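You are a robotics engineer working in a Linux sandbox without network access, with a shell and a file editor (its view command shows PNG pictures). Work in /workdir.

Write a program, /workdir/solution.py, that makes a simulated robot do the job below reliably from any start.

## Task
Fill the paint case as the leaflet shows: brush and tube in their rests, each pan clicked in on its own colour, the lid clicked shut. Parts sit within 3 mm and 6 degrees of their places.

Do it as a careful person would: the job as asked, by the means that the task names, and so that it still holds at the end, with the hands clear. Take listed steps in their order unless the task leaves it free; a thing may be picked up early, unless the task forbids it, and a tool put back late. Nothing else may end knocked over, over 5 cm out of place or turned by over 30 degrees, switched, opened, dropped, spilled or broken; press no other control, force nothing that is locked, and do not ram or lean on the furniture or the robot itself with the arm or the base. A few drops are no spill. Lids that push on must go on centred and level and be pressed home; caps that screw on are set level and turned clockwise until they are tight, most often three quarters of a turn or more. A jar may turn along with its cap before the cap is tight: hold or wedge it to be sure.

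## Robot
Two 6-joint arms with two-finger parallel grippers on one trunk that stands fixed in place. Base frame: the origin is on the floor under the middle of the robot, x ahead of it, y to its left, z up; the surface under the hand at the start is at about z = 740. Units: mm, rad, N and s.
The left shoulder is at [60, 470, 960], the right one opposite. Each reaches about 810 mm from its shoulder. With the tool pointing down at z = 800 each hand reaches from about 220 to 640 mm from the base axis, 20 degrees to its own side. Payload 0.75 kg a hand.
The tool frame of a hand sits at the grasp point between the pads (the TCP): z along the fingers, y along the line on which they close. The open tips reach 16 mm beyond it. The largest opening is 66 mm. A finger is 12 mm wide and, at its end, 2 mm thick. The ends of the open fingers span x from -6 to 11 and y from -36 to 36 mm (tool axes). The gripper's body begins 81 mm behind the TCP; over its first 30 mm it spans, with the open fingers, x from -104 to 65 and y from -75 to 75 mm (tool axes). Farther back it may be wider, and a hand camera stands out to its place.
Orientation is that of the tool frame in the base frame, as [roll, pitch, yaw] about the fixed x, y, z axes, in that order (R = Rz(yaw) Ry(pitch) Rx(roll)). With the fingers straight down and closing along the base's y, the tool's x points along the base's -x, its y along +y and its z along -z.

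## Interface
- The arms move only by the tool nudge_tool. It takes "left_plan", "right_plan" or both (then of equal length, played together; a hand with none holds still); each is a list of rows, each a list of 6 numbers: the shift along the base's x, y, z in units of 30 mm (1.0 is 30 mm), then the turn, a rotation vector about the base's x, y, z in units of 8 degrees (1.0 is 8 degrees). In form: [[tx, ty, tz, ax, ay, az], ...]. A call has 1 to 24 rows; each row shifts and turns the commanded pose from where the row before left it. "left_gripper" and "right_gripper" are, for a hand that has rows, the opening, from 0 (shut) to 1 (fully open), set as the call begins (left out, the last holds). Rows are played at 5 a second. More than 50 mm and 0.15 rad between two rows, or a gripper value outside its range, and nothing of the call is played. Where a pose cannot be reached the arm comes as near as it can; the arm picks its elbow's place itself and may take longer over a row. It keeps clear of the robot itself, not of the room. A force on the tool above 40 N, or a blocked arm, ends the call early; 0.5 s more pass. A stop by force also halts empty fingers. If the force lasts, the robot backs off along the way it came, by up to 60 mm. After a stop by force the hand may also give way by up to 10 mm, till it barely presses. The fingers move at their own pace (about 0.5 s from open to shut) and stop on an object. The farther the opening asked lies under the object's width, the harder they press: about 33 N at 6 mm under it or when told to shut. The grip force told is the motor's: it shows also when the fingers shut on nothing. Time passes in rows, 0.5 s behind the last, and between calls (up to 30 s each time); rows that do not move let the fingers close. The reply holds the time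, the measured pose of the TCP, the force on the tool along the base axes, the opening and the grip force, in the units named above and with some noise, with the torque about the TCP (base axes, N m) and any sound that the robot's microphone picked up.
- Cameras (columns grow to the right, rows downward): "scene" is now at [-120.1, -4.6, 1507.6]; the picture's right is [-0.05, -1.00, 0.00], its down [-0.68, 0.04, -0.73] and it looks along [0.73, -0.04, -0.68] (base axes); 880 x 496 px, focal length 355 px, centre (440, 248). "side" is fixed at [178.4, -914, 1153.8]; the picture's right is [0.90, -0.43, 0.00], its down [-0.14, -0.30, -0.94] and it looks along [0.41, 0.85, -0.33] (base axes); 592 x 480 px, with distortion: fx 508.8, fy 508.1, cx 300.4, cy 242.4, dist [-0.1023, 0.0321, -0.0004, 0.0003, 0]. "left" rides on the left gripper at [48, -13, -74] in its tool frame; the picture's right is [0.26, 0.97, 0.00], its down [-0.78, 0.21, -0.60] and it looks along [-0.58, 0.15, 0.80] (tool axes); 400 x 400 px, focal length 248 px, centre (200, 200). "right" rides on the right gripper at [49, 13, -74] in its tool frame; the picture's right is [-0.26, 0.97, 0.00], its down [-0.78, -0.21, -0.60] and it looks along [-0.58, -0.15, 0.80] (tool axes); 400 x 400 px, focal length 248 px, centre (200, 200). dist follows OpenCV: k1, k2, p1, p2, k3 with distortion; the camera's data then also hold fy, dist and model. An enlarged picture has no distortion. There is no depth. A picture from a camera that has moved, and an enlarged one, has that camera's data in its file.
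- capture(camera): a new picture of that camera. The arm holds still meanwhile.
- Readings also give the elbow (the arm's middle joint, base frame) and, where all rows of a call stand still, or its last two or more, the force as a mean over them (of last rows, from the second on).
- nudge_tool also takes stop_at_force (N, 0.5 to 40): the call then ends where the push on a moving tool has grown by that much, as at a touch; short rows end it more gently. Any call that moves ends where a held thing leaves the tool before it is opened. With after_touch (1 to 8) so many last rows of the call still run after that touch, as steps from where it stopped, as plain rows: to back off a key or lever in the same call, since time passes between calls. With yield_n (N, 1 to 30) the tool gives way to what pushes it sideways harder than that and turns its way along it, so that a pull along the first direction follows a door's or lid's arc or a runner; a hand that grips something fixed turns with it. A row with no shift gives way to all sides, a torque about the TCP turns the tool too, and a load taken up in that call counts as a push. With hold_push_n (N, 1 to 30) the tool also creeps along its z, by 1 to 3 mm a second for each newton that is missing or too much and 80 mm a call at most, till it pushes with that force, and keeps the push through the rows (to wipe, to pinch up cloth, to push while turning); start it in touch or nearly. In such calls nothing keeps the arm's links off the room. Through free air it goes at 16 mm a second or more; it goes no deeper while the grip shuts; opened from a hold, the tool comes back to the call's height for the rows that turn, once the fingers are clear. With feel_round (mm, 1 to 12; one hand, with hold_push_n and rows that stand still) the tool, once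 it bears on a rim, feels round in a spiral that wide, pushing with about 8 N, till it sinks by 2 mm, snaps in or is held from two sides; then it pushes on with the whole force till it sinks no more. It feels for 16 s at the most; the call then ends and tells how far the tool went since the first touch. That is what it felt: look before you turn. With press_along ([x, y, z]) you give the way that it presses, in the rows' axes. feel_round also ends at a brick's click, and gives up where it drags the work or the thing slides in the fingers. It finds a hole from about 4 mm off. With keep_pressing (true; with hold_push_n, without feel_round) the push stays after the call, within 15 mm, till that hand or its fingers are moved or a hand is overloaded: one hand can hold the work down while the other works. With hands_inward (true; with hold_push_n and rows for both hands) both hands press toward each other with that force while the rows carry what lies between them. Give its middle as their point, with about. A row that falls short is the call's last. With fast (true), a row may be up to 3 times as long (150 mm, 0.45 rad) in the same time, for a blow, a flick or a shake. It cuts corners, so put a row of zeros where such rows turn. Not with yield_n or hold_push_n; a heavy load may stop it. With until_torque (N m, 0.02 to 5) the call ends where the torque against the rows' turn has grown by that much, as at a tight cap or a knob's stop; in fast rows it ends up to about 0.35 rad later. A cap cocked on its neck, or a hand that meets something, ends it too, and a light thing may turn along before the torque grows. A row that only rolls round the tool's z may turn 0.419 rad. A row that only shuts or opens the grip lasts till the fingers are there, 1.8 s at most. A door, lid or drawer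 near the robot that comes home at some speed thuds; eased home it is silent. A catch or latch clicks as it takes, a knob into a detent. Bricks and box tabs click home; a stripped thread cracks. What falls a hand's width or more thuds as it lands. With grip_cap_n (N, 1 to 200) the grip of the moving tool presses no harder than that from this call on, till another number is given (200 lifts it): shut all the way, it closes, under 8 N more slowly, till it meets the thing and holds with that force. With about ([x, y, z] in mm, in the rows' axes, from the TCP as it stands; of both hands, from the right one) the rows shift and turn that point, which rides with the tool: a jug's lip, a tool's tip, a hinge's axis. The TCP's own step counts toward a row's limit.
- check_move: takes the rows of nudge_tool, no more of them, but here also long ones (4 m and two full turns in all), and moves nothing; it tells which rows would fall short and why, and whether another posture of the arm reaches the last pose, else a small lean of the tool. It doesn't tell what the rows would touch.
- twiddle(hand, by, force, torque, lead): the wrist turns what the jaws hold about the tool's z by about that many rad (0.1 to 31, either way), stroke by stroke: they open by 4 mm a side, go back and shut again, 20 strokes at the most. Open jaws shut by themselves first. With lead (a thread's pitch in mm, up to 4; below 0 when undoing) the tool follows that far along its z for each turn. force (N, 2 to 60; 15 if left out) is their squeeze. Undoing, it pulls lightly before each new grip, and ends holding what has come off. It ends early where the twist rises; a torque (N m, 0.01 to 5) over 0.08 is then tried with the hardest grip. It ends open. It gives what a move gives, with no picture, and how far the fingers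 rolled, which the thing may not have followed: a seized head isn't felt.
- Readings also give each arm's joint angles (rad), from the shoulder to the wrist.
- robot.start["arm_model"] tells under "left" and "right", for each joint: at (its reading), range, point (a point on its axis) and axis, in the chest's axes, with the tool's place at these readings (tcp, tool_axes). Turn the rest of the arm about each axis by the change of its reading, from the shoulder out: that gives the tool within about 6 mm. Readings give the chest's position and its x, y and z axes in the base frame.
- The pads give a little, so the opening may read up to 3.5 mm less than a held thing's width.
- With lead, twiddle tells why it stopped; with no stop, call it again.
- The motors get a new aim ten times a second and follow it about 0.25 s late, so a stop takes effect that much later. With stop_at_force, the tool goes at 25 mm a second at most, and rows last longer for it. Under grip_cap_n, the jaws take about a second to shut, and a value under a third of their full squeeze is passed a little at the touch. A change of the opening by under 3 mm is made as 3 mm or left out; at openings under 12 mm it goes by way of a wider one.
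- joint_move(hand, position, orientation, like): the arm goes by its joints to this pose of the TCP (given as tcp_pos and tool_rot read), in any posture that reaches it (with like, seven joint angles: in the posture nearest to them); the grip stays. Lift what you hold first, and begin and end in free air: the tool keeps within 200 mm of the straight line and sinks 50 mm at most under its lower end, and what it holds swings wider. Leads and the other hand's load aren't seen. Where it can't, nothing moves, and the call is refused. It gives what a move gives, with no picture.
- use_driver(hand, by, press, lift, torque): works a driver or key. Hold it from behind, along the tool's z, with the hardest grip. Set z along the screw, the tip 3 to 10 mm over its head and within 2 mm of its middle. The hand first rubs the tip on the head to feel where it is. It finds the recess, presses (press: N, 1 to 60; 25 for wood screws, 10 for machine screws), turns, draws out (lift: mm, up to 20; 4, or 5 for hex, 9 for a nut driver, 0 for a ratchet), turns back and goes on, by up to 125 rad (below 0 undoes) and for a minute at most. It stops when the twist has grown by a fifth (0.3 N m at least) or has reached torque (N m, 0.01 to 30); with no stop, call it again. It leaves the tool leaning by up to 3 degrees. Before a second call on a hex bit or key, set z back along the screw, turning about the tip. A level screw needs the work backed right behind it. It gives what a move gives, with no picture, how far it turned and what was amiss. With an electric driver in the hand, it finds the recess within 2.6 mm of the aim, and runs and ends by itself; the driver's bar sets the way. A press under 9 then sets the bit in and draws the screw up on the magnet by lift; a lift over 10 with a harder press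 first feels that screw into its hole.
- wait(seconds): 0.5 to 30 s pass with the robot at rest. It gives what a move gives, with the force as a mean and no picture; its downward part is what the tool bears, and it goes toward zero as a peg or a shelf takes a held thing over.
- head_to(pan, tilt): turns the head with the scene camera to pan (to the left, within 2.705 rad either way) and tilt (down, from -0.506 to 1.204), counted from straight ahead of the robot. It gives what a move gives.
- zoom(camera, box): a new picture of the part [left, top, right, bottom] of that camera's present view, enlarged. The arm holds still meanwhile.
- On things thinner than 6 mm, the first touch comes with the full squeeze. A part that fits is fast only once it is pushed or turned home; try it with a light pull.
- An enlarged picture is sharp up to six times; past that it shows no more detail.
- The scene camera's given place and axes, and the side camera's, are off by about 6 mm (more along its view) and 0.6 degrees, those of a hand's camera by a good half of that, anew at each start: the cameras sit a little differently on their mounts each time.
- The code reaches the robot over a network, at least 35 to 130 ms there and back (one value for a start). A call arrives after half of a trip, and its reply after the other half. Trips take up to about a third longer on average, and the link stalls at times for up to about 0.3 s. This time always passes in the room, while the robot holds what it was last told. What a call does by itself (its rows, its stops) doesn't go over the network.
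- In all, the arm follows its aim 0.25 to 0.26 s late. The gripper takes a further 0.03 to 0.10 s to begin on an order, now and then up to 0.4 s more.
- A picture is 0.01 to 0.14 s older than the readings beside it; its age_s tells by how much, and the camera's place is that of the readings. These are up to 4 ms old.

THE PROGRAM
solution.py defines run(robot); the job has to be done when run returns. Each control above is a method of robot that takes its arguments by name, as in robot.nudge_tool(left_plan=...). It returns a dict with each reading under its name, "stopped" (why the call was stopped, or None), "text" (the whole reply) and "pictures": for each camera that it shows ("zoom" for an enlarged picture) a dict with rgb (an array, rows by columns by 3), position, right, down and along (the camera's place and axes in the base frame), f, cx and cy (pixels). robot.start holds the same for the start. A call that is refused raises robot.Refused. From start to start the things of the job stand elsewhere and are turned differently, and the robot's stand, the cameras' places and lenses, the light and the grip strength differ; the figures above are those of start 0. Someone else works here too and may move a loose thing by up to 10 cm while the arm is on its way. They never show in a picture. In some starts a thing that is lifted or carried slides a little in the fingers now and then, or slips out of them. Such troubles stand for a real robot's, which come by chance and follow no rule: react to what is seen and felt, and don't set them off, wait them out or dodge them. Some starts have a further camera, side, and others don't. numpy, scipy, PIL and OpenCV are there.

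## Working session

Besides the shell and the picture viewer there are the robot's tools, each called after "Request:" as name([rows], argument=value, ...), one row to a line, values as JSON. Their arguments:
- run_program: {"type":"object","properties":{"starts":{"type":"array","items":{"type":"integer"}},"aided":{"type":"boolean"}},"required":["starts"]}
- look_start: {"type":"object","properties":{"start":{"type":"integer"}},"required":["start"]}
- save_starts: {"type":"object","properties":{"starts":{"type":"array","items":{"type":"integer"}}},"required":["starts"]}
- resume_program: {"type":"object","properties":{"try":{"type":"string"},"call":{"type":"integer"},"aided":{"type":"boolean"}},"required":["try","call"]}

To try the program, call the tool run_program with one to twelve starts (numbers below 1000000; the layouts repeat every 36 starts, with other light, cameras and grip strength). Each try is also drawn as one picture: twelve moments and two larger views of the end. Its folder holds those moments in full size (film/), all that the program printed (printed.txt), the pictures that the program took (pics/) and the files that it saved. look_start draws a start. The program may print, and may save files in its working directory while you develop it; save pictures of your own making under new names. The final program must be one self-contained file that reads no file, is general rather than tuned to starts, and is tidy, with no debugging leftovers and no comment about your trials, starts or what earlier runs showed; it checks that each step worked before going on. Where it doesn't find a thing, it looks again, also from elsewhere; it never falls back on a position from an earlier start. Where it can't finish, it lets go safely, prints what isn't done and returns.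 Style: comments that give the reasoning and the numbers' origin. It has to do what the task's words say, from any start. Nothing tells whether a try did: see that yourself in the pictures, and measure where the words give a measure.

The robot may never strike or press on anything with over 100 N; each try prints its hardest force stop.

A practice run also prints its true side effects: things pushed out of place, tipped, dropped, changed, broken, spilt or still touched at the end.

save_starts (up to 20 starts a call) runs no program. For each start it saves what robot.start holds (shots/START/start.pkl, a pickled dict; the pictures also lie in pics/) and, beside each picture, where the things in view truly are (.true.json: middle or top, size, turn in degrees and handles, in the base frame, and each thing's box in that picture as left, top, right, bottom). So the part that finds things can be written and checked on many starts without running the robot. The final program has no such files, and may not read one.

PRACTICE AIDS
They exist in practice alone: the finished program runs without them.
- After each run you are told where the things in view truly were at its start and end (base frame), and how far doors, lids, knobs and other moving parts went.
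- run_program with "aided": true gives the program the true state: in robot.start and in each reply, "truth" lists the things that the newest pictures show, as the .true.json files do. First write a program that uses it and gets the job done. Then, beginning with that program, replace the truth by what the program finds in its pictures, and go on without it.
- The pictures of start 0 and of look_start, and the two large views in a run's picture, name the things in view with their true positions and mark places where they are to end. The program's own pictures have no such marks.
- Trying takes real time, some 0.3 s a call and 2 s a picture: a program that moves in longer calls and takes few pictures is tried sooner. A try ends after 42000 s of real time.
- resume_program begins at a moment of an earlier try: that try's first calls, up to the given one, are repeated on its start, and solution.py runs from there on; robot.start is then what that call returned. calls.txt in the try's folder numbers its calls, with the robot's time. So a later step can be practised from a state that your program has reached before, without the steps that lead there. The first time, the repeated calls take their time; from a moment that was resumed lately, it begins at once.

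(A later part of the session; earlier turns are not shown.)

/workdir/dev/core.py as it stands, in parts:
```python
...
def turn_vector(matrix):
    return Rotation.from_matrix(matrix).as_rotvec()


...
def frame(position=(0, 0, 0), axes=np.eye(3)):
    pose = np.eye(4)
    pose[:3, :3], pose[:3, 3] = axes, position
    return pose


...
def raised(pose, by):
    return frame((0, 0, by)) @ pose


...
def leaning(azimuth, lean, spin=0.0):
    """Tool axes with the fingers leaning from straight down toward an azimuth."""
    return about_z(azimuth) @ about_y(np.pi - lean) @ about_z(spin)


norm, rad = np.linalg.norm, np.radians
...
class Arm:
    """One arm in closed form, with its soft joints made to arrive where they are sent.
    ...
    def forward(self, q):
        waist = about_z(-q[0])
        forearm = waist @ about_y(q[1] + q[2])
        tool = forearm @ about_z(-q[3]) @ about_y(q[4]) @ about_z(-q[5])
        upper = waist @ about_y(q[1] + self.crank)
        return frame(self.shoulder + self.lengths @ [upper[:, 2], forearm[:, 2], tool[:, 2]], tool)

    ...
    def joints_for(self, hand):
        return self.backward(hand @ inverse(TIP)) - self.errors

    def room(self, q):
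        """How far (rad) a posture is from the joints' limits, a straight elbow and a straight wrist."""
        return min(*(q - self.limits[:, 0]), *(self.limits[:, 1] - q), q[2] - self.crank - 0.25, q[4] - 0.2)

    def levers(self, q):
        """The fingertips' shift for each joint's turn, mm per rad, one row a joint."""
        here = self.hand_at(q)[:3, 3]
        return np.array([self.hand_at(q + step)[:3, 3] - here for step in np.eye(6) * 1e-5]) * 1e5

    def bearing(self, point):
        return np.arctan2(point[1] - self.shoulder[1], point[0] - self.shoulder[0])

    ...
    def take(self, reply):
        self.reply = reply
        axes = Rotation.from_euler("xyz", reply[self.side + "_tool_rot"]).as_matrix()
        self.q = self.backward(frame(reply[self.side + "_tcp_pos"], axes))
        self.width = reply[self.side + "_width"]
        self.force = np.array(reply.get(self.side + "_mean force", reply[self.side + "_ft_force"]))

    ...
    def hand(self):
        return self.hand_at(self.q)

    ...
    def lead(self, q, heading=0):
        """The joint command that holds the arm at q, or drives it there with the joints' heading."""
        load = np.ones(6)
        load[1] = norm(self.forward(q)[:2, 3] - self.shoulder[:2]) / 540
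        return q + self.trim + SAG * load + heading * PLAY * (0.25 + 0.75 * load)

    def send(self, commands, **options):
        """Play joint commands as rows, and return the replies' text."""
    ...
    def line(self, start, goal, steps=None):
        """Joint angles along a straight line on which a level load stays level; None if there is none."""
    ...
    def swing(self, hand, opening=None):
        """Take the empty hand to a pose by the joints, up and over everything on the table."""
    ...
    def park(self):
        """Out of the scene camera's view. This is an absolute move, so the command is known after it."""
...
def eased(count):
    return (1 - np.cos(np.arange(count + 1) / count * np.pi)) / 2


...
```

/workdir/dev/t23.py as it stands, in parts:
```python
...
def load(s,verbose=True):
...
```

View /workdir/runs/018_start7/film.png

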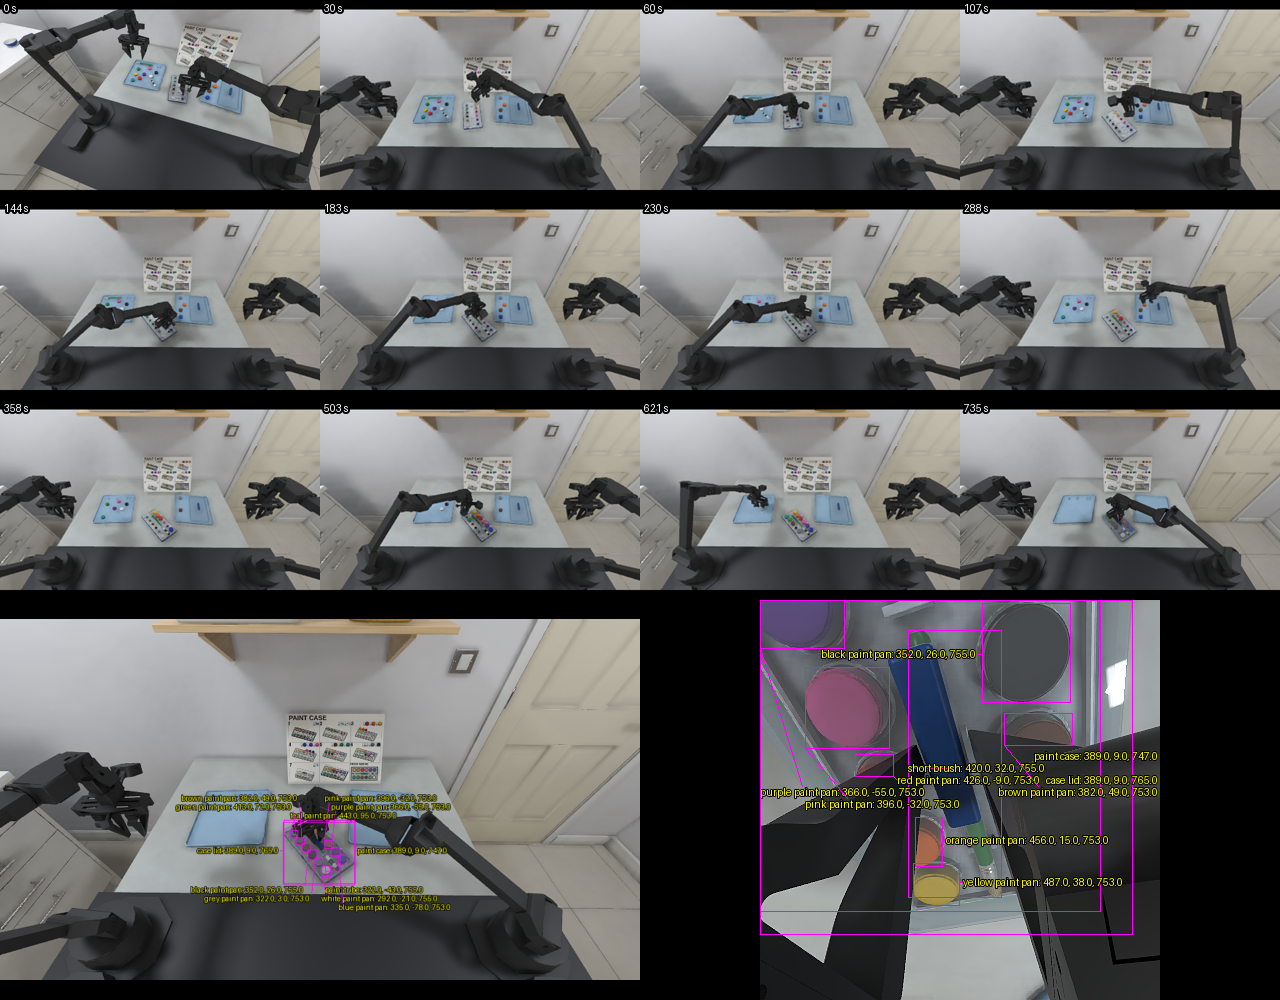

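```bash
cd /workdir/runs/018_start7 && grep -n "put_in white" log.txt; sed -n '/put_in white/,$p' log.txt | cut -c1-190 | head -62; grep -E "snap|put_in" log.txt | cut -c1-60 | tr '\n' ' '; grep "down" log.txt; grep "settle" log.txt | awk '{print $4}' | tr '\n' ' '
```

```text
243:379 == put_in white t 608.4
379 == put_in white t 608.4
383  locate white share 0.94 n 83 moved [ 2.   6.8 -1.5] [ 0.1 -0.   3.3] sd [0.1 0.2 0.5] at [515.1 296.9 749.7] true ([516.0, 298.0, 751.0], -165.0, 0)
387  settle left 2.4 [ 2.1 -1.1  0. ] F [ 2.5 -0.7 -0.1] lean 8 at [513.4 297.5 765.2]
391  settle left 2.8 [-2.1  0.2 -1.8] F [-0.8  0.7 -1.4] lean 8 at [515.5 296.7 749.4]
392  grip left 0 -> 28.5 32.9 F [-0.8  0.3 -0.1]
395  locate white share 0.93 n 78 moved [-0.2 -0.1 -0. ] [ 0.4 -1.8  0.7] sd [0.2 0.1 0.3] at [293.3 -22.4 778.8] true ([294.0, -21.0, 781.0], 113.0, 1)
395  locate case share 0.88 n 112 moved [ 0.2  0.2 -0.3] [ 0.  -0.4 -0.3] sd [0.1 0.2 0.2] at [389.4   6.4 744.8] true ([390.0, 9.0, 747.0], -143.0, 0)
399  settle left 2.9 [-1.4  1.  -2.4] F [ 1.5 -0.7 -0.8] lean 7 at [292.1 -19.9 759. ]
400   down [ 0.2 -1.1  2.3] [-0.7  0.5  3.8]
401   push 4 [-0.2 -0.5  1.8] [-0.8 -1.   7. ] 28.5
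402   push 8 [-1.1  0.5 -0.5] [-1.1  1.7 10.9] 28.5
403   push 12 [-1.   0.5 -0.6] [-0.1 -3.5 17.1] 28.5
404    REPLY nudge_tool None ['heard: snap']
404   push 16 [-0.7  0.5 -1.1] [ 2.1 -4.5 19.6] 28.5
405    REPLY nudge_tool None ['heard: pop']
405   push 20 [-0.8  0.6 -1.2] [ 0.6 -2.3 23.2] 28.5
406   push 25 [-0.8  0.6 -1.2] [ 0.6 -1.3 25.5] 28.5
407   push 30 [-0.7  0.6 -1.2] [ 1.9 -4.8 36.2] 28.5
408   relax [-0.7 -0.1  0.5] [-1.5  2.8  2.1]
409   true {'name': 'white paint pan', 'centre': [292.0, -21.0, 755.0], 'size': [30.0, 30.0, 14.0], 'yaw': 111.0, 'tilt': 0, 'foot_top_z': [748.0, 762.0]} {'name': 'paint case', 'centre': [3
410  grip left 37 -> 37.4 0.1 F [ 0.2 -0.8  0.3]
411 == put_in black t 655.9
414  locate black share 0.90 n 78 moved [ 1.  -0.5 -0.1] [0.1 0.  3.5] sd [0.1 0.2 0.6] at [569.1 270.6 751.2] true ([570.0, 272.0, 751.0], 25.0, 0)
415  settle left 0.7 [-0.5  0.4 -0.3] F [-4.1  0.5 -1.4] lean 0 at [569.1 270.6 766.2]
417  settle left 0.4 [ 0.1 -0.   0.4] F [ 2.3 -1.6  0. ] lean 0 at [569.1 270.6 750.2]
418  grip left 0 -> 28.5 33.1 F [ 0.5 -0.2 -0.1]
421  locate black share 0.83 n 73 moved [-0.7 -0.4 -0.5] [-0.2 -0.5  0. ] sd [0.2 0.1 0.3] at [353.2  22.5 778.1] true ([354.0, 24.0, 779.0], -60.0, 1)
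421  locate case share 0.91 n 177 moved [-0.5 -0.5  0.3] [-0.2  0.3  0.5] sd [0.1 0.1 0.2] at [389.5   7.1 745. ] true ([390.0, 9.0, 747.0], -143.0, 0)
424  settle left 0.4 [ 0.2 -0.4 -0. ] F [ 2.5 -4.3 -1.3] lean 1 at [352.8  23.2 760.4]
425   down [ 0.8 -2.6  4.9] [ 0.3 -0.6  0.8]
426   push 4 [ 0.6 -2.4  4.9] [ 1.9 -3.4 12.8] 28.5
427   push 8 [ 0.6 -2.4  4.9] [ 0.2 -0.4 14.2] 28.5
428   push 12 [ 0.6 -2.3  4.8] [ 2.9 -3.6 19. ] 28.5
429   push 16 [ 0.3 -1.7  3.4] [ 3.4 -5.6 24.6] 28.9
430   push 20 [ 0.4 -1.7  3.3] [ 2.4 -5.  28.8] 28.9
431   push 25 [ 0.4 -1.7  3.3] [ 0.9 -3.9 31.1] 28.9
432   push 30 [ 0.3 -1.7  3.2] [ 3.9 -5.8 35.7] 28.9
433   relax [-0.5 -0.8  3.3] [-0.6  1.1  1.1]
434   true {'name': 'black paint pan', 'centre': [354.0, 24.0, 758.0], 'size': [30.0, 30.0, 14.0], 'yaw': -60.0, 'tilt': 5, 'foot_top_z': [749.0, 766.0]} {'name': 'paint case', 'centre': [39
435  grip left 37 -> 36.7 0.1 F [ 1.  -1.5 -0.1]
436 == put_in lid t 692.8
440  locate lid share 1.00 n 69 moved [-8.5  5.2 -3.9] [ 0.  -0.   0.1] sd [0.3 0.2 0.7] at [ 532.6 -304.   740.2] true ([532.0, -302.0, 762.0], -6.0, 0)
441  settle right 1.2 [ 0.1 -1.1  0.3] F [-0.6 -1.4 -1.3] lean 0 at [ 532.6 -304.   783.2]
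445  settle right 0.9 [0.5 0.3 0.8] F [ 1.3  1.  -0.6] lean 0 at [ 532.6 -304.   767.2]
446  grip right 0 -> 13.3 33.3 F [0.7 0.3 0.1]
449  locate lid share 0.90 n 60 moved [-0.3 -1.3  1.6] [-0.7 -3.3  0.6] sd [0.5 0.2 0.4] at [389.    6.1 773.2] true ([388.0, 8.0, 795.0], 37.0, 1)
449  locate case share 0.63 n 118 moved [ 0.7 -0.7  1.2] [-0.  -0.1 -0.1] sd [0.1 0.1 0.2] at [388.5   7.3 746.3] true ([390.0, 9.0, 747.0], -143.0, 0)
453  settle right 1.3 [-0.6 -0.   1.1] F [-1.6 -3.2 -1.6] lean 4 at [390.    9.5 780.3]
454   down [ 0.6 -0.2  2. ] [-5.2 -7.6 -1.2]
455   push 4 [ 0.6 -0.7 -2.7] [-0.4 -0.8  6.1] 13.3
456   push 8 [ 0.7 -0.7 -3. ] [ 5.9  7.1 14.2] 13.3
457   push 12 [ 0.8 -0.8 -3. ] [ 5.4  6.7 17.4] 13.3
458    REPLY nudge_tool None ['heard: snap']
458   push 16 [ 0.7 -1.  -4. ] [-3.6 -4.  18.6] 13.3
459   push 20 [ 0.7 -1.1 -4. ] [-1.9 -2.5 21. ] 13.3
460   push 25 [ 0.7 -1.1 -4.1] [-2.5 -2.7 23.6] 13.3
461   push 30 [ 0.8 -1.  -4.2] [ 6.2  9.4 34.3] 13.3
462   relax [ 0.1 -1.  -3.9] [-2.5 -3.9  0.5]
463   true {'name': 'case lid', 'centre': [389.0, 9.0, 765.0], 'size': [256.0, 134.0, 37.0], 'yaw': 37.0, 'tilt': 0, 'foot_top_z': [746.0, 783.0]} {'name': 'paint case', 'centre': [389.0, 9.
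464  grip right 20 -> 20.3 0.1 F [-0.2 -0.3  0.4]
464 ## TROUBLE 464 the right arm has no straight way there
464 Traceback (most recent call last):
56 == put_in tube t 107.0 76 == put_in brush t 152.6 96 == put_in red t 190.0 120    REPLY nudge_tool None ['heard: snap'] 127 == put_in yellow t 236.8 148    REPLY nudge_tool None ['heard: snap'] 155 == put_in orange t 277.3 173    REPLY nudge_tool None ['heard: snap'] 181 == put_in blue t 317.5 200    REPLY nudge_tool None ['heard: snap'] 207 == put_in purple t 353.2 231    REPLY nudge_tool None ['heard: snap'] 237 == put_in pink t 398.6 260    REPLY nudge_tool None ['heard: snap'] 266 == put_in green t 443.0 285    REPLY nudge_tool None ['heard: snap'] 292 == put_in teal t 481.9 310    REPLY nudge_tool None ['heard: snap'] 317 == put_in brown t 519.3 343    REPLY nudge_tool None ['heard: snap'] 348 == put_in grey t 565.3 373    REPLY nudge_tool None ['heard: snap'] 379 == put_in white t 608.4 404    REPLY nudge_tool None ['heard: snap'] 411 == put_in black t 655.9 436 == put_in lid t 692.8 458    REPLY nudge_tool None ['heard: snap']     self.put_in(piece)   File "/workdir/dev/core.py", line 1028, in put_in 74   down [ 1.5 -2.   3.8] [ 0.9 -2.2 -0.3]
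94   down [ 0.7 -0.8  3.7] [-2.8  3.4 -1.2]
116   down [0.2 0.8 1.2] [ 0.3 -0.7 -0.2]
144   down [ 1.2 -1.3  4.4] [-4.   3.5 -0.2]
170   down [ 0.4 -0.2  2.8] [-3.9 -5.6  0.2]
196   down [0.6 0.3 1.1] [-0.3  0.5 -0.3]
226   down [ 0.1 -1.2  1.9] [ 2.  -2.8  3.7]
255   down [ 0.6 -0.3  4.4] [-2.6  4.1 -0.5]
281   down [ 0.2 -1.2  3.1] [-2.3  2.2  0.9]
306   down [0.5 0.3 1.3] [ 1.6 -1.1 -0.2]
337   down [0.3 0.3 0.9] [-3.1 -2.6 -0.2]
368   down [0.5 1.3 1. ] [1.9 1.2 0. ]
400   down [ 0.2 -1.1  2.3] [-0.7  0.5  3.8]
425   down [ 0.8 -2.6  4.9] [ 0.3 -0.6  0.8]
454   down [ 0.6 -0.2  2. ] [-5.2 -7.6 -1.2]
1.9 0.9 0.6 0.5 0.3 1.7 0.5 2.6 1.3 1.4 1.2 1.0 1.0 2.7 0.9 0.1 0.3 1.0 0.2 1.0 1.8 0.6 1.6 0.4 1.4 1.1 0.7 0.4 1.4 1.5 0.5 0.3 2.3 0.8 2.4 2.7 0.5 1.4 2.4 2.8 2.9 0.7 0.4 0.4 1.2 0.9 1.3 
```

```bash
cd /workdir/runs/018_start7 && sed -n '1,2p;112,116p' calls.txt | cut -c1-400; ls; cat ../../dev/t12.py | head -40
```

```text
1 1.4 s joint_move
2 3.4 s joint_move
112 220.2 s nudge_tool
113 221.4 s nudge_tool
114 222.6 s nudge_tool
115 223.7 s nudge_tool
116 225.3 s nudge_tool
calls.txt
film
film.png
log.txt
ov
pics
printed.txt
solution.py
from k2 import *
import pickle,sys
log,st=pickle.load(open(sys.argv[1]+'/log.pkl','rb')); k=K(st,'left')
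for c,o in log:
    M=k.rd(o); q=k.ik(M); J=k.jac(q); F=np.array(o['left_mean force']); 
    print(round(c[2,3],1),(rz(q[0])@(M[:3,3]-c[:3,3])).round(1),M[2,3],'lag',((k.ik(c)-q)*1000).round(0),'F',(rz(q[0])@F).round(1),'JF',(J[:3].T@F/1000).round(2),o['left_wrist_torque'])
```

```bash
cd /workdir && cp solution.py dev/sol_job.py && cat > solution.py <<'E'
import sys; sys.path.insert(0,'/workdir/dev')
from core import *
import pickle
def run(robot):
    robot.head_to(pan=0,tilt=.8); log=[]; rnd=np.random.default_rng(int(robot.start['left_tcp_pos'][0]*10))
    arms=[Arm(robot,'left'),Arm(robot,'right')]
    for A in arms: A.park()
    for A in arms:
        sg=np.sign(A.shoulder[1])
        def drive(path,tag):
            C=[];h=np.zeros(6);last=A.q;q0=A.q
            for q in path:
                h=np.where(abs(q-last)>1e-5,np.sign(q-last),h); C.append(A.lead(q,h)); last=q
            A.send(C+[C[-1]]); q1=A.q; A.send([A.lead(last)]); 
            log.append(dict(side=A.side,tag=tag,q0=q0,path=np.array(path),C=np.array(C),q1=q1,relax=A.lead(last),q2=A.q,h=h,t=A.reply['time_s'],tool=A.forward(last),sh=A.shoulder,J=A.levers(last)))
        for k in range(14):
            while 1:
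                p=np.array([rnd.uniform(300,650),sg*rnd.uniform(-90,420),830]); G=frame(p,leaning(A.bearing(p)+rnd.normal()*.3,rnd.uniform(0,.5),rnd.normal()*.4))
                if min(A.room(A.joints_for(G)),A.room(A.joints_for(raised(G,-30))))>.06: break
            ch=A.joints_for(G)-A.q; n=int(max(norm(p-A.hand[:3,3])/26,abs(ch).max()/.1))+3
            drive(A.q+eased(n)[1:,None]*ch,'swing')
            G=raised(G,-18); drive(A.line(A.hand,G),'down18')
            drive([A.joints_for(G)],'fix')
            G=raised(G,-8); drive(A.line(A.hand,G),'down8')
            G=frame(rnd.normal(size=3)*1.5)@G; drive([A.joints_for(G)],'fix')
        A.parked=False; A.park()
    pickle.dump(log,open('log.pkl','wb'))
E
```

```text
(no output)
```

Request:
run_program(starts=[7,13], aided=true)

```text
start 7: the program ran to its end; ended at 358 s after 287 calls; force stops 0; side effects: none; picture: runs/019_start7/film.png
truly, at the start (base frame, mm): paint case middle [475.0, 60.0, 747.0], turned -173.0 degrees; short brush middle [638.0, 401.0, 754.0], turned -87.0 degrees; paint tube middle [454.0, 254.0, 751.0], turned 46.0 degrees; teal paint pan middle [437.0, 421.0, 751.0], turned 93.0 degrees; red paint pan middle [471.0, 376.0, 751.0], turned -75.0 degrees; black paint pan middle [570.0, 272.0, 751.0], turned 25.0 degrees; yellow paint pan middle [502.0, 424.0, 751.0], turned 93.0 degrees; purple paint pan middle [523.0, 359.0, 751.0], turned -155.0 degrees; white paint pan middle [516.0, 298.0, 751.0], turned -165.0 degrees; green paint pan middle [567.0, 427.0, 751.0], turned 93.0 degrees; pink paint pan middle [600.0, 341.0, 751.0], turned 93.0 degrees; blue paint pan middle [447.0, -156.0, 751.0], turned 84.0 degrees; brown paint pan middle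 [513.0, -162.0, 751.0], turned 84.0 degrees; orange paint pan middle [567.0, -199.0, 751.0], turned -171.0 degrees; grey paint pan middle [644.0, -175.0, 751.0], turned 84.0 degrees; case lid middle [532.0, -302.0, 762.0], turned -6.0 degrees
truly, at the end (base frame, mm): paint case middle [475.0, 60.0, 747.0], turned -173.0 degrees; short brush middle [638.0, 401.0, 754.0], turned -87.0 degrees; paint tube middle [454.0, 254.0, 751.0], turned 46.0 degrees; teal paint pan middle [437.0, 421.0, 751.0], turned 93.0 degrees; red paint pan middle [471.0, 376.0, 751.0], turned -75.0 degrees; black paint pan middle [570.0, 272.0, 751.0], turned 25.0 degrees; yellow paint pan middle [502.0, 424.0, 751.0], turned 93.0 degrees; purple paint pan middle [523.0, 359.0, 751.0], turned -155.0 degrees; white paint pan middle [516.0, 298.0, 751.0], turned -165.0 degrees; green paint pan middle [567.0, 427.0, 751.0], turned 93.0 degrees; pink paint pan middle [600.0, 341.0, 751.0], turned 93.0 degrees; blue paint pan middle [447.0, -156.0, 751.0], turned 84.0 degrees; brown paint pan middle [513.0, -162.0, 751.0], turned 84.0 degrees; orange paint pan middle [567.0, -199.0, 751.0], turned -171.0 degrees; grey paint pan middle [644.0, -175.0, 751.0], turned 84.0 degrees; case lid middle [532.0, -302.0, 762.0], turned -6.0 degrees

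start 13: the program ran to its end; ended at 364 s after 288 calls; force stops 0; side effects: none; picture: runs/019_start13/film.png
truly, at the start (base frame, mm): paint case middle [597.0, 47.0, 747.0], turned 28.0 degrees; short brush middle [693.0, 398.0, 754.0], turned -94.0 degrees; paint tube middle [683.0, 267.0, 754.0], turned -94.0 degrees; teal paint pan middle [495.0, 441.0, 751.0], turned 86.0 degrees; red paint pan middle [490.0, 366.0, 751.0], turned 86.0 degrees; black paint pan middle [484.0, 291.0, 751.0], turned 86.0 degrees; yellow paint pan middle [560.0, 436.0, 751.0], turned 86.0 degrees; purple paint pan middle [581.0, 340.0, 751.0], turned -141.0 degrees; white paint pan middle [549.0, 287.0, 751.0], turned 86.0 degrees; green paint pan middle [625.0, 432.0, 751.0], turned 86.0 degrees; pink paint pan middle [620.0, 254.0, 751.0], turned -159.0 degrees; blue paint pan middle [496.0, -178.0, 751.0], turned 90.0 degrees; brown paint pan middle [562.0, -178.0, 751.0], turned 90.0 degrees; orange paint pan middle [628.0, -178.0, 751.0], turned 90.0 degrees; grey paint pan middle [694.0, -178.0, 751.0], turned 90.0 degrees; case lid middle [593.0, -292.0, 762.0], turned -174.0 degrees
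truly, at the end (base frame, mm): paint case middle [597.0, 47.0, 747.0], turned 28.0 degrees; short brush middle [693.0, 398.0, 754.0], turned -94.0 degrees; paint tube middle [683.0, 267.0, 754.0], turned -94.0 degrees; teal paint pan middle [495.0, 441.0, 751.0], turned 86.0 degrees; red paint pan middle [490.0, 366.0, 751.0], turned 86.0 degrees; black paint pan middle [484.0, 291.0, 751.0], turned 86.0 degrees; yellow paint pan middle [560.0, 436.0, 751.0], turned 86.0 degrees; purple paint pan middle [581.0, 340.0, 751.0], turned -141.0 degrees; white paint pan middle [549.0, 287.0, 751.0], turned 86.0 degrees; green paint pan middle [625.0, 432.0, 751.0], turned 86.0 degrees; pink paint pan middle [620.0, 254.0, 751.0], turned -159.0 degrees; blue paint pan middle [496.0, -178.0, 751.0], turned 90.0 degrees; brown paint pan middle [562.0, -178.0, 751.0], turned 90.0 degrees; orange paint pan middle [628.0, -178.0, 751.0], turned 90.0 degrees; grey paint pan middle [694.0, -178.0, 751.0], turned 90.0 degrees; case lid middle [593.0, -292.0, 762.0], turned -174.0 degrees
```

```bash
cd /workdir && cat > dev/t30.py <<'E'
import pickle,numpy as np,cv2,sys
np.set_printoptions(precision=1,suppress=True,linewidth=200)
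L=sum([pickle.load(open(f'runs/{sys.argv[1]}_start{s}/log.pkl','rb')) for s in(7,13)],[])
im=np.full((800,1800,3),255,np.uint8)
for i,d in enumerate(L):
    r=np.hypot(*(d['tool'][:2,3]-d['sh'][:2])); 
    for j in range(6):
        mv=d['q1'][j]-d['q0'][j]; lag=(d['C'][-1,j]-d['q1'][j])*1e3
        col=((255,0,0),(0,0,255)) [int(d['h'][j]>0)]
        x0=(j%3)*600; y0=(j//3)*400+200; sc=4 if j==1 else 7; y00=y0-(80 if j==1 else 56 if j==2 else 0)
        if abs(mv)>.003: cv2.circle(im,(int(x0+(r-200)),int(y00-lag*sc)),3,col,-1 if d['tag']=='swing' else 1)
        if i==0:
            for v in range(-50,30,10):
                if abs(y00-v*sc-y0)<195: cv2.line(im,(x0,y00-v*sc),(x0+560,y00-v*sc),(200,200,200)); cv2.putText(im,str(v),(x0,y00-v*sc),0,.4,(0,0,0))
cv2.imwrite('pics/a.png',im)
for tag in('swing','down18','fix','down8'):
    D=[d for d in L if d['tag']==tag]
    e=np.array([(d['q1']-d['path'][-1])@d['J'] for d in D]); e2=np.array([(d['q2']-d['q1'])@d['J'] for d in D])
    print(tag,'miss',e.mean(0),e.std(0),'relax moves',e2.mean(0),e2.std(0),'joint miss*h',np.mean([(d['q1']-d['path'][-1])*d['h'] for d in D],0)*1e3,np.std([(d['q1']-d['path'][-1]) for d in D],0)*1e3,np.std([(d['q2']-d['q1']) for d in D],0)*1e3)
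E
python dev/t30.py 019
```

```text
swing miss [ 0.4 -0.   0. ] [1.  0.8 0.9] relax moves [0.1 0.1 0.2] [0.6 0.5 0.8] joint miss*h [-0.4  0.5  1.2  1.   1.3 -2.4] [1.9 2.7 4.4 3.8 4.1 5.4] [0.6 0.8 3.7 3.9 4.9 5.3]
down18 miss [ 0.1  0.1 -0.6] [0.7 0.7 0.7] relax moves [-0.2 -0.1 -0. ] [0.5 0.6 0.6] joint miss*h [-0.7  1.1  0.2 -0.3  1.7 -2.1] [1.6 2.8 4.9 5.5 4.5 6.8] [0.6 0.9 2.7 5.9 3.7 7.4]
fix miss [ 0.3  0.  -0.2] [0.9 0.9 1.1] relax moves [ 0.1 -0.   0.1] [0.5 0.5 0.6] joint miss*h [-0.4 -0.7  1.   1.3  1.2 -0.3] [1.6 2.1 4.5 4.9 4.1 5.2] [0.6 0.8 2.8 4.8 4.3 4.8]
down8 miss [-0.2  0.1 -1.1] [0.9 0.7 1.4] relax moves [-0.1 -0.2  0.1] [0.6 0.7 1.1] joint miss*h [-0.4  1.5  1.   0.2  1.4 -1.8] [1.2 2.8 5.8 4.4 5.4 5.1] [0.5 0.7 4.  5.3 5.2 6.3]
```

View /workdir/pics/a.png

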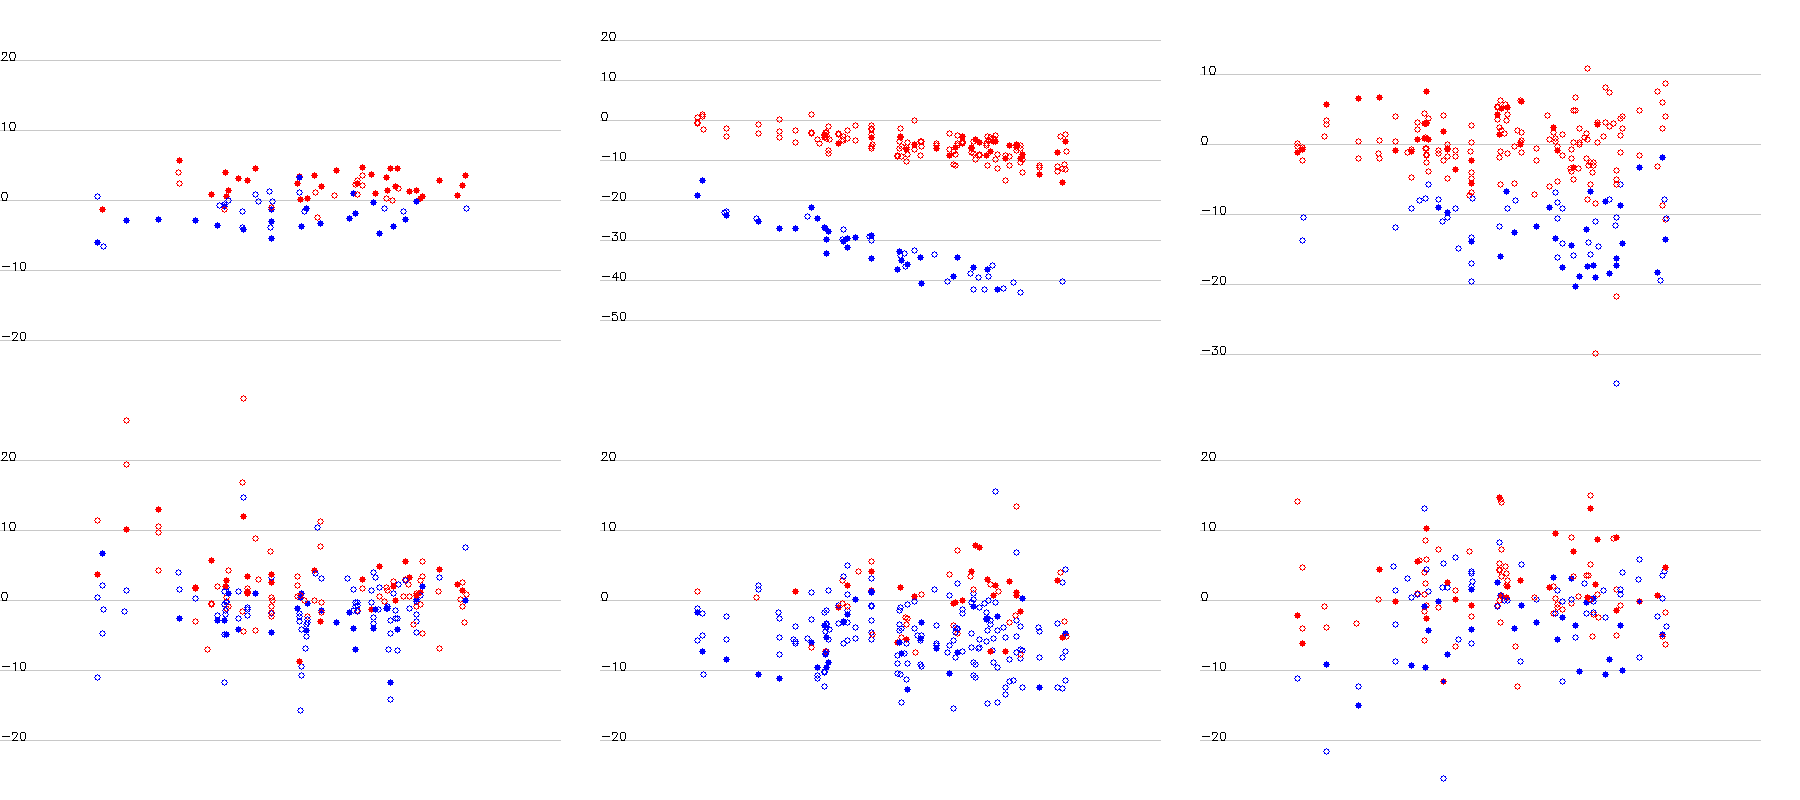

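```bash
cd /workdir && stat -c '%y %n' runs/019_start*/solution.py runs/019_start*/film.png; cat > solution.py <<'E'
import sys; sys.path.insert(0,'/workdir/dev')
from core import *
np.set_printoptions(precision=2,suppress=True,linewidth=200)
def run(robot):
    robot.head_to(pan=0,tilt=.8); A=Arm(robot,'left'); B=Arm(robot,'right'); A.park(); B.park()
    p=np.array([400,50,840]); A.swing(frame(p,leaning(A.bearing(p),.25)))
    big=np.array([.5,.3,-.7,.3,.3,.3]); t=np.array([1,1,1,0,0,0]); z=0*big
    V={'A':[big],'B':[big,1e-3*t*big],'C':[big,1e-3*big],'D':[.7*big,.2*big,.07*big,.02*big,.01*big],'E':[big*(1-.5*t),.5*t*big],'F':[big*.9,big*.1],'G':[big*(1-.2*t),.15*t*big,.04*t*big,.01*t*big]}
    for k,rows in V.items():
        P=[]
        for i in range(20):
            R=[-np.sum(rows,0),z]+rows+[z]
            A.take(robot.nudge_tool(left_plan=[r.tolist() for r in R])); P.append(A.hand)
        d=np.array([np.r_[Q[:3,3]-P[0][:3,3],1e3*turn_vector(Q[:3,:3]@P[0][:3,:3].T)] for Q in P]); print(k,d.std(0),P[0][:3,3]+d.mean(0)[:3])
E
```

```text
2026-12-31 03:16:51.828891216 +0000 runs/019_start13/solution.py
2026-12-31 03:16:51.732051317 +0000 runs/019_start7/solution.py
1970-01-01 00:00:00.000000000 +0000 runs/019_start13/film.png
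1970-01-01 00:00:00.000000000 +0000 runs/019_start7/film.png
```

Request:
run_program(starts=[7], aided=true)

```text
start 7: the program ran to its end; ended at 245 s after 144 calls; force stops 0; side effects: none; picture: runs/020_start7/film.png
truly, at the start (base frame, mm): paint case middle [475.0, 60.0, 747.0], turned -173.0 degrees; short brush middle [638.0, 401.0, 754.0], turned -87.0 degrees; paint tube middle [454.0, 254.0, 751.0], turned 46.0 degrees; teal paint pan middle [437.0, 421.0, 751.0], turned 93.0 degrees; red paint pan middle [471.0, 376.0, 751.0], turned -75.0 degrees; black paint pan middle [570.0, 272.0, 751.0], turned 25.0 degrees; yellow paint pan middle [502.0, 424.0, 751.0], turned 93.0 degrees; purple paint pan middle [523.0, 359.0, 751.0], turned -155.0 degrees; white paint pan middle [516.0, 298.0, 751.0], turned -165.0 degrees; green paint pan middle [567.0, 427.0, 751.0], turned 93.0 degrees; pink paint pan middle [600.0, 341.0, 751.0], turned 93.0 degrees; blue paint pan middle [447.0, -156.0, 751.0], turned 84.0 degrees; brown paint pan middle [513.0, -162.0, 751.0], turned 84.0 degrees; orange paint pan middle [567.0, -199.0, 751.0], turned -171.0 degrees; grey paint pan middle [644.0, -175.0, 751.0], turned 84.0 degrees; case lid middle [532.0, -302.0, 762.0], turned -6.0 degrees
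truly, at the end (base frame, mm): paint case middle [475.0, 60.0, 747.0], turned -173.0 degrees; short brush middle [638.0, 401.0, 754.0], turned -87.0 degrees; paint tube middle [454.0, 254.0, 751.0], turned 46.0 degrees; teal paint pan middle [437.0, 421.0, 751.0], turned 93.0 degrees; red paint pan middle [471.0, 376.0, 751.0], turned -75.0 degrees; black paint pan middle [570.0, 272.0, 751.0], turned 25.0 degrees; yellow paint pan middle [502.0, 424.0, 751.0], turned 93.0 degrees; purple paint pan middle [523.0, 359.0, 751.0], turned -155.0 degrees; white paint pan middle [516.0, 298.0, 751.0], turned -165.0 degrees; green paint pan middle [567.0, 427.0, 751.0], turned 93.0 degrees; pink paint pan middle [600.0, 341.0, 751.0], turned 93.0 degrees; blue paint pan middle [447.0, -156.0, 751.0], turned 84.0 degrees; brown paint pan middle [513.0, -162.0, 751.0], turned 84.0 degrees; orange paint pan middle [567.0, -199.0, 751.0], turned -171.0 degrees; grey paint pan middle [644.0, -175.0, 751.0], turned 84.0 degrees; case lid middle [532.0, -302.0, 762.0], turned -6.0 degrees
A [0.36 0.62 0.54 2.02 1.86 1.47] [400.1   49.7  845.87]
B [0.69 0.55 0.34 1.45 2.03 1.71] [400.32  49.91 846.01]
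C [0.65 0.61 0.39 1.68 2.05 1.62] [400.04  50.13 845.94]
D [0.36 0.36 0.29 1.43 1.49 1.76] [399.16  48.71 845.86]
E [0.51 0.45 0.5  1.73 2.09 1.97] [399.24  50.39 845.7 ]
F [0.58 0.45 0.34 2.05 1.8  1.88] [400.    49.55 845.77]
G [0.62 0.39 0.66 1.87 1.51 1.13] [397.82  49.12 846.92]
```

```bash
cd /workdir && ls && ls dev && cat dev/build.sh && wc -l dev/p*.py
```

```text
dev
mont.py
pics
runs
shots
solution.py
start0
summ.py
__pycache__
a1.py
build.sh
close.pkl
core.py
harness.py
k2.py
kin.py
p1_arm.py
p2_vision.py
p3_eye.py
p4_plan.py
p5_job.py
pnp.py
sol_job.py
t1.py
t10.py
t11.py
t12.py
t2.py
t20.py
t21.py
t22.py
t23.py
t24.py
t25.py
t26.py
t27.py
t28.py
t3.py
t30.py
t4.py
t5.py
t6.py
t7.py
t8.py
t9.py
u.py
cd /workdir/dev && cat p[0-9]_*.py > core.py
  280 dev/p1_arm.py
  325 dev/p2_vision.py
   84 dev/p3_eye.py
  131 dev/p4_plan.py
  234 dev/p5_job.py
   59 dev/pnp.py
 1113 total
```

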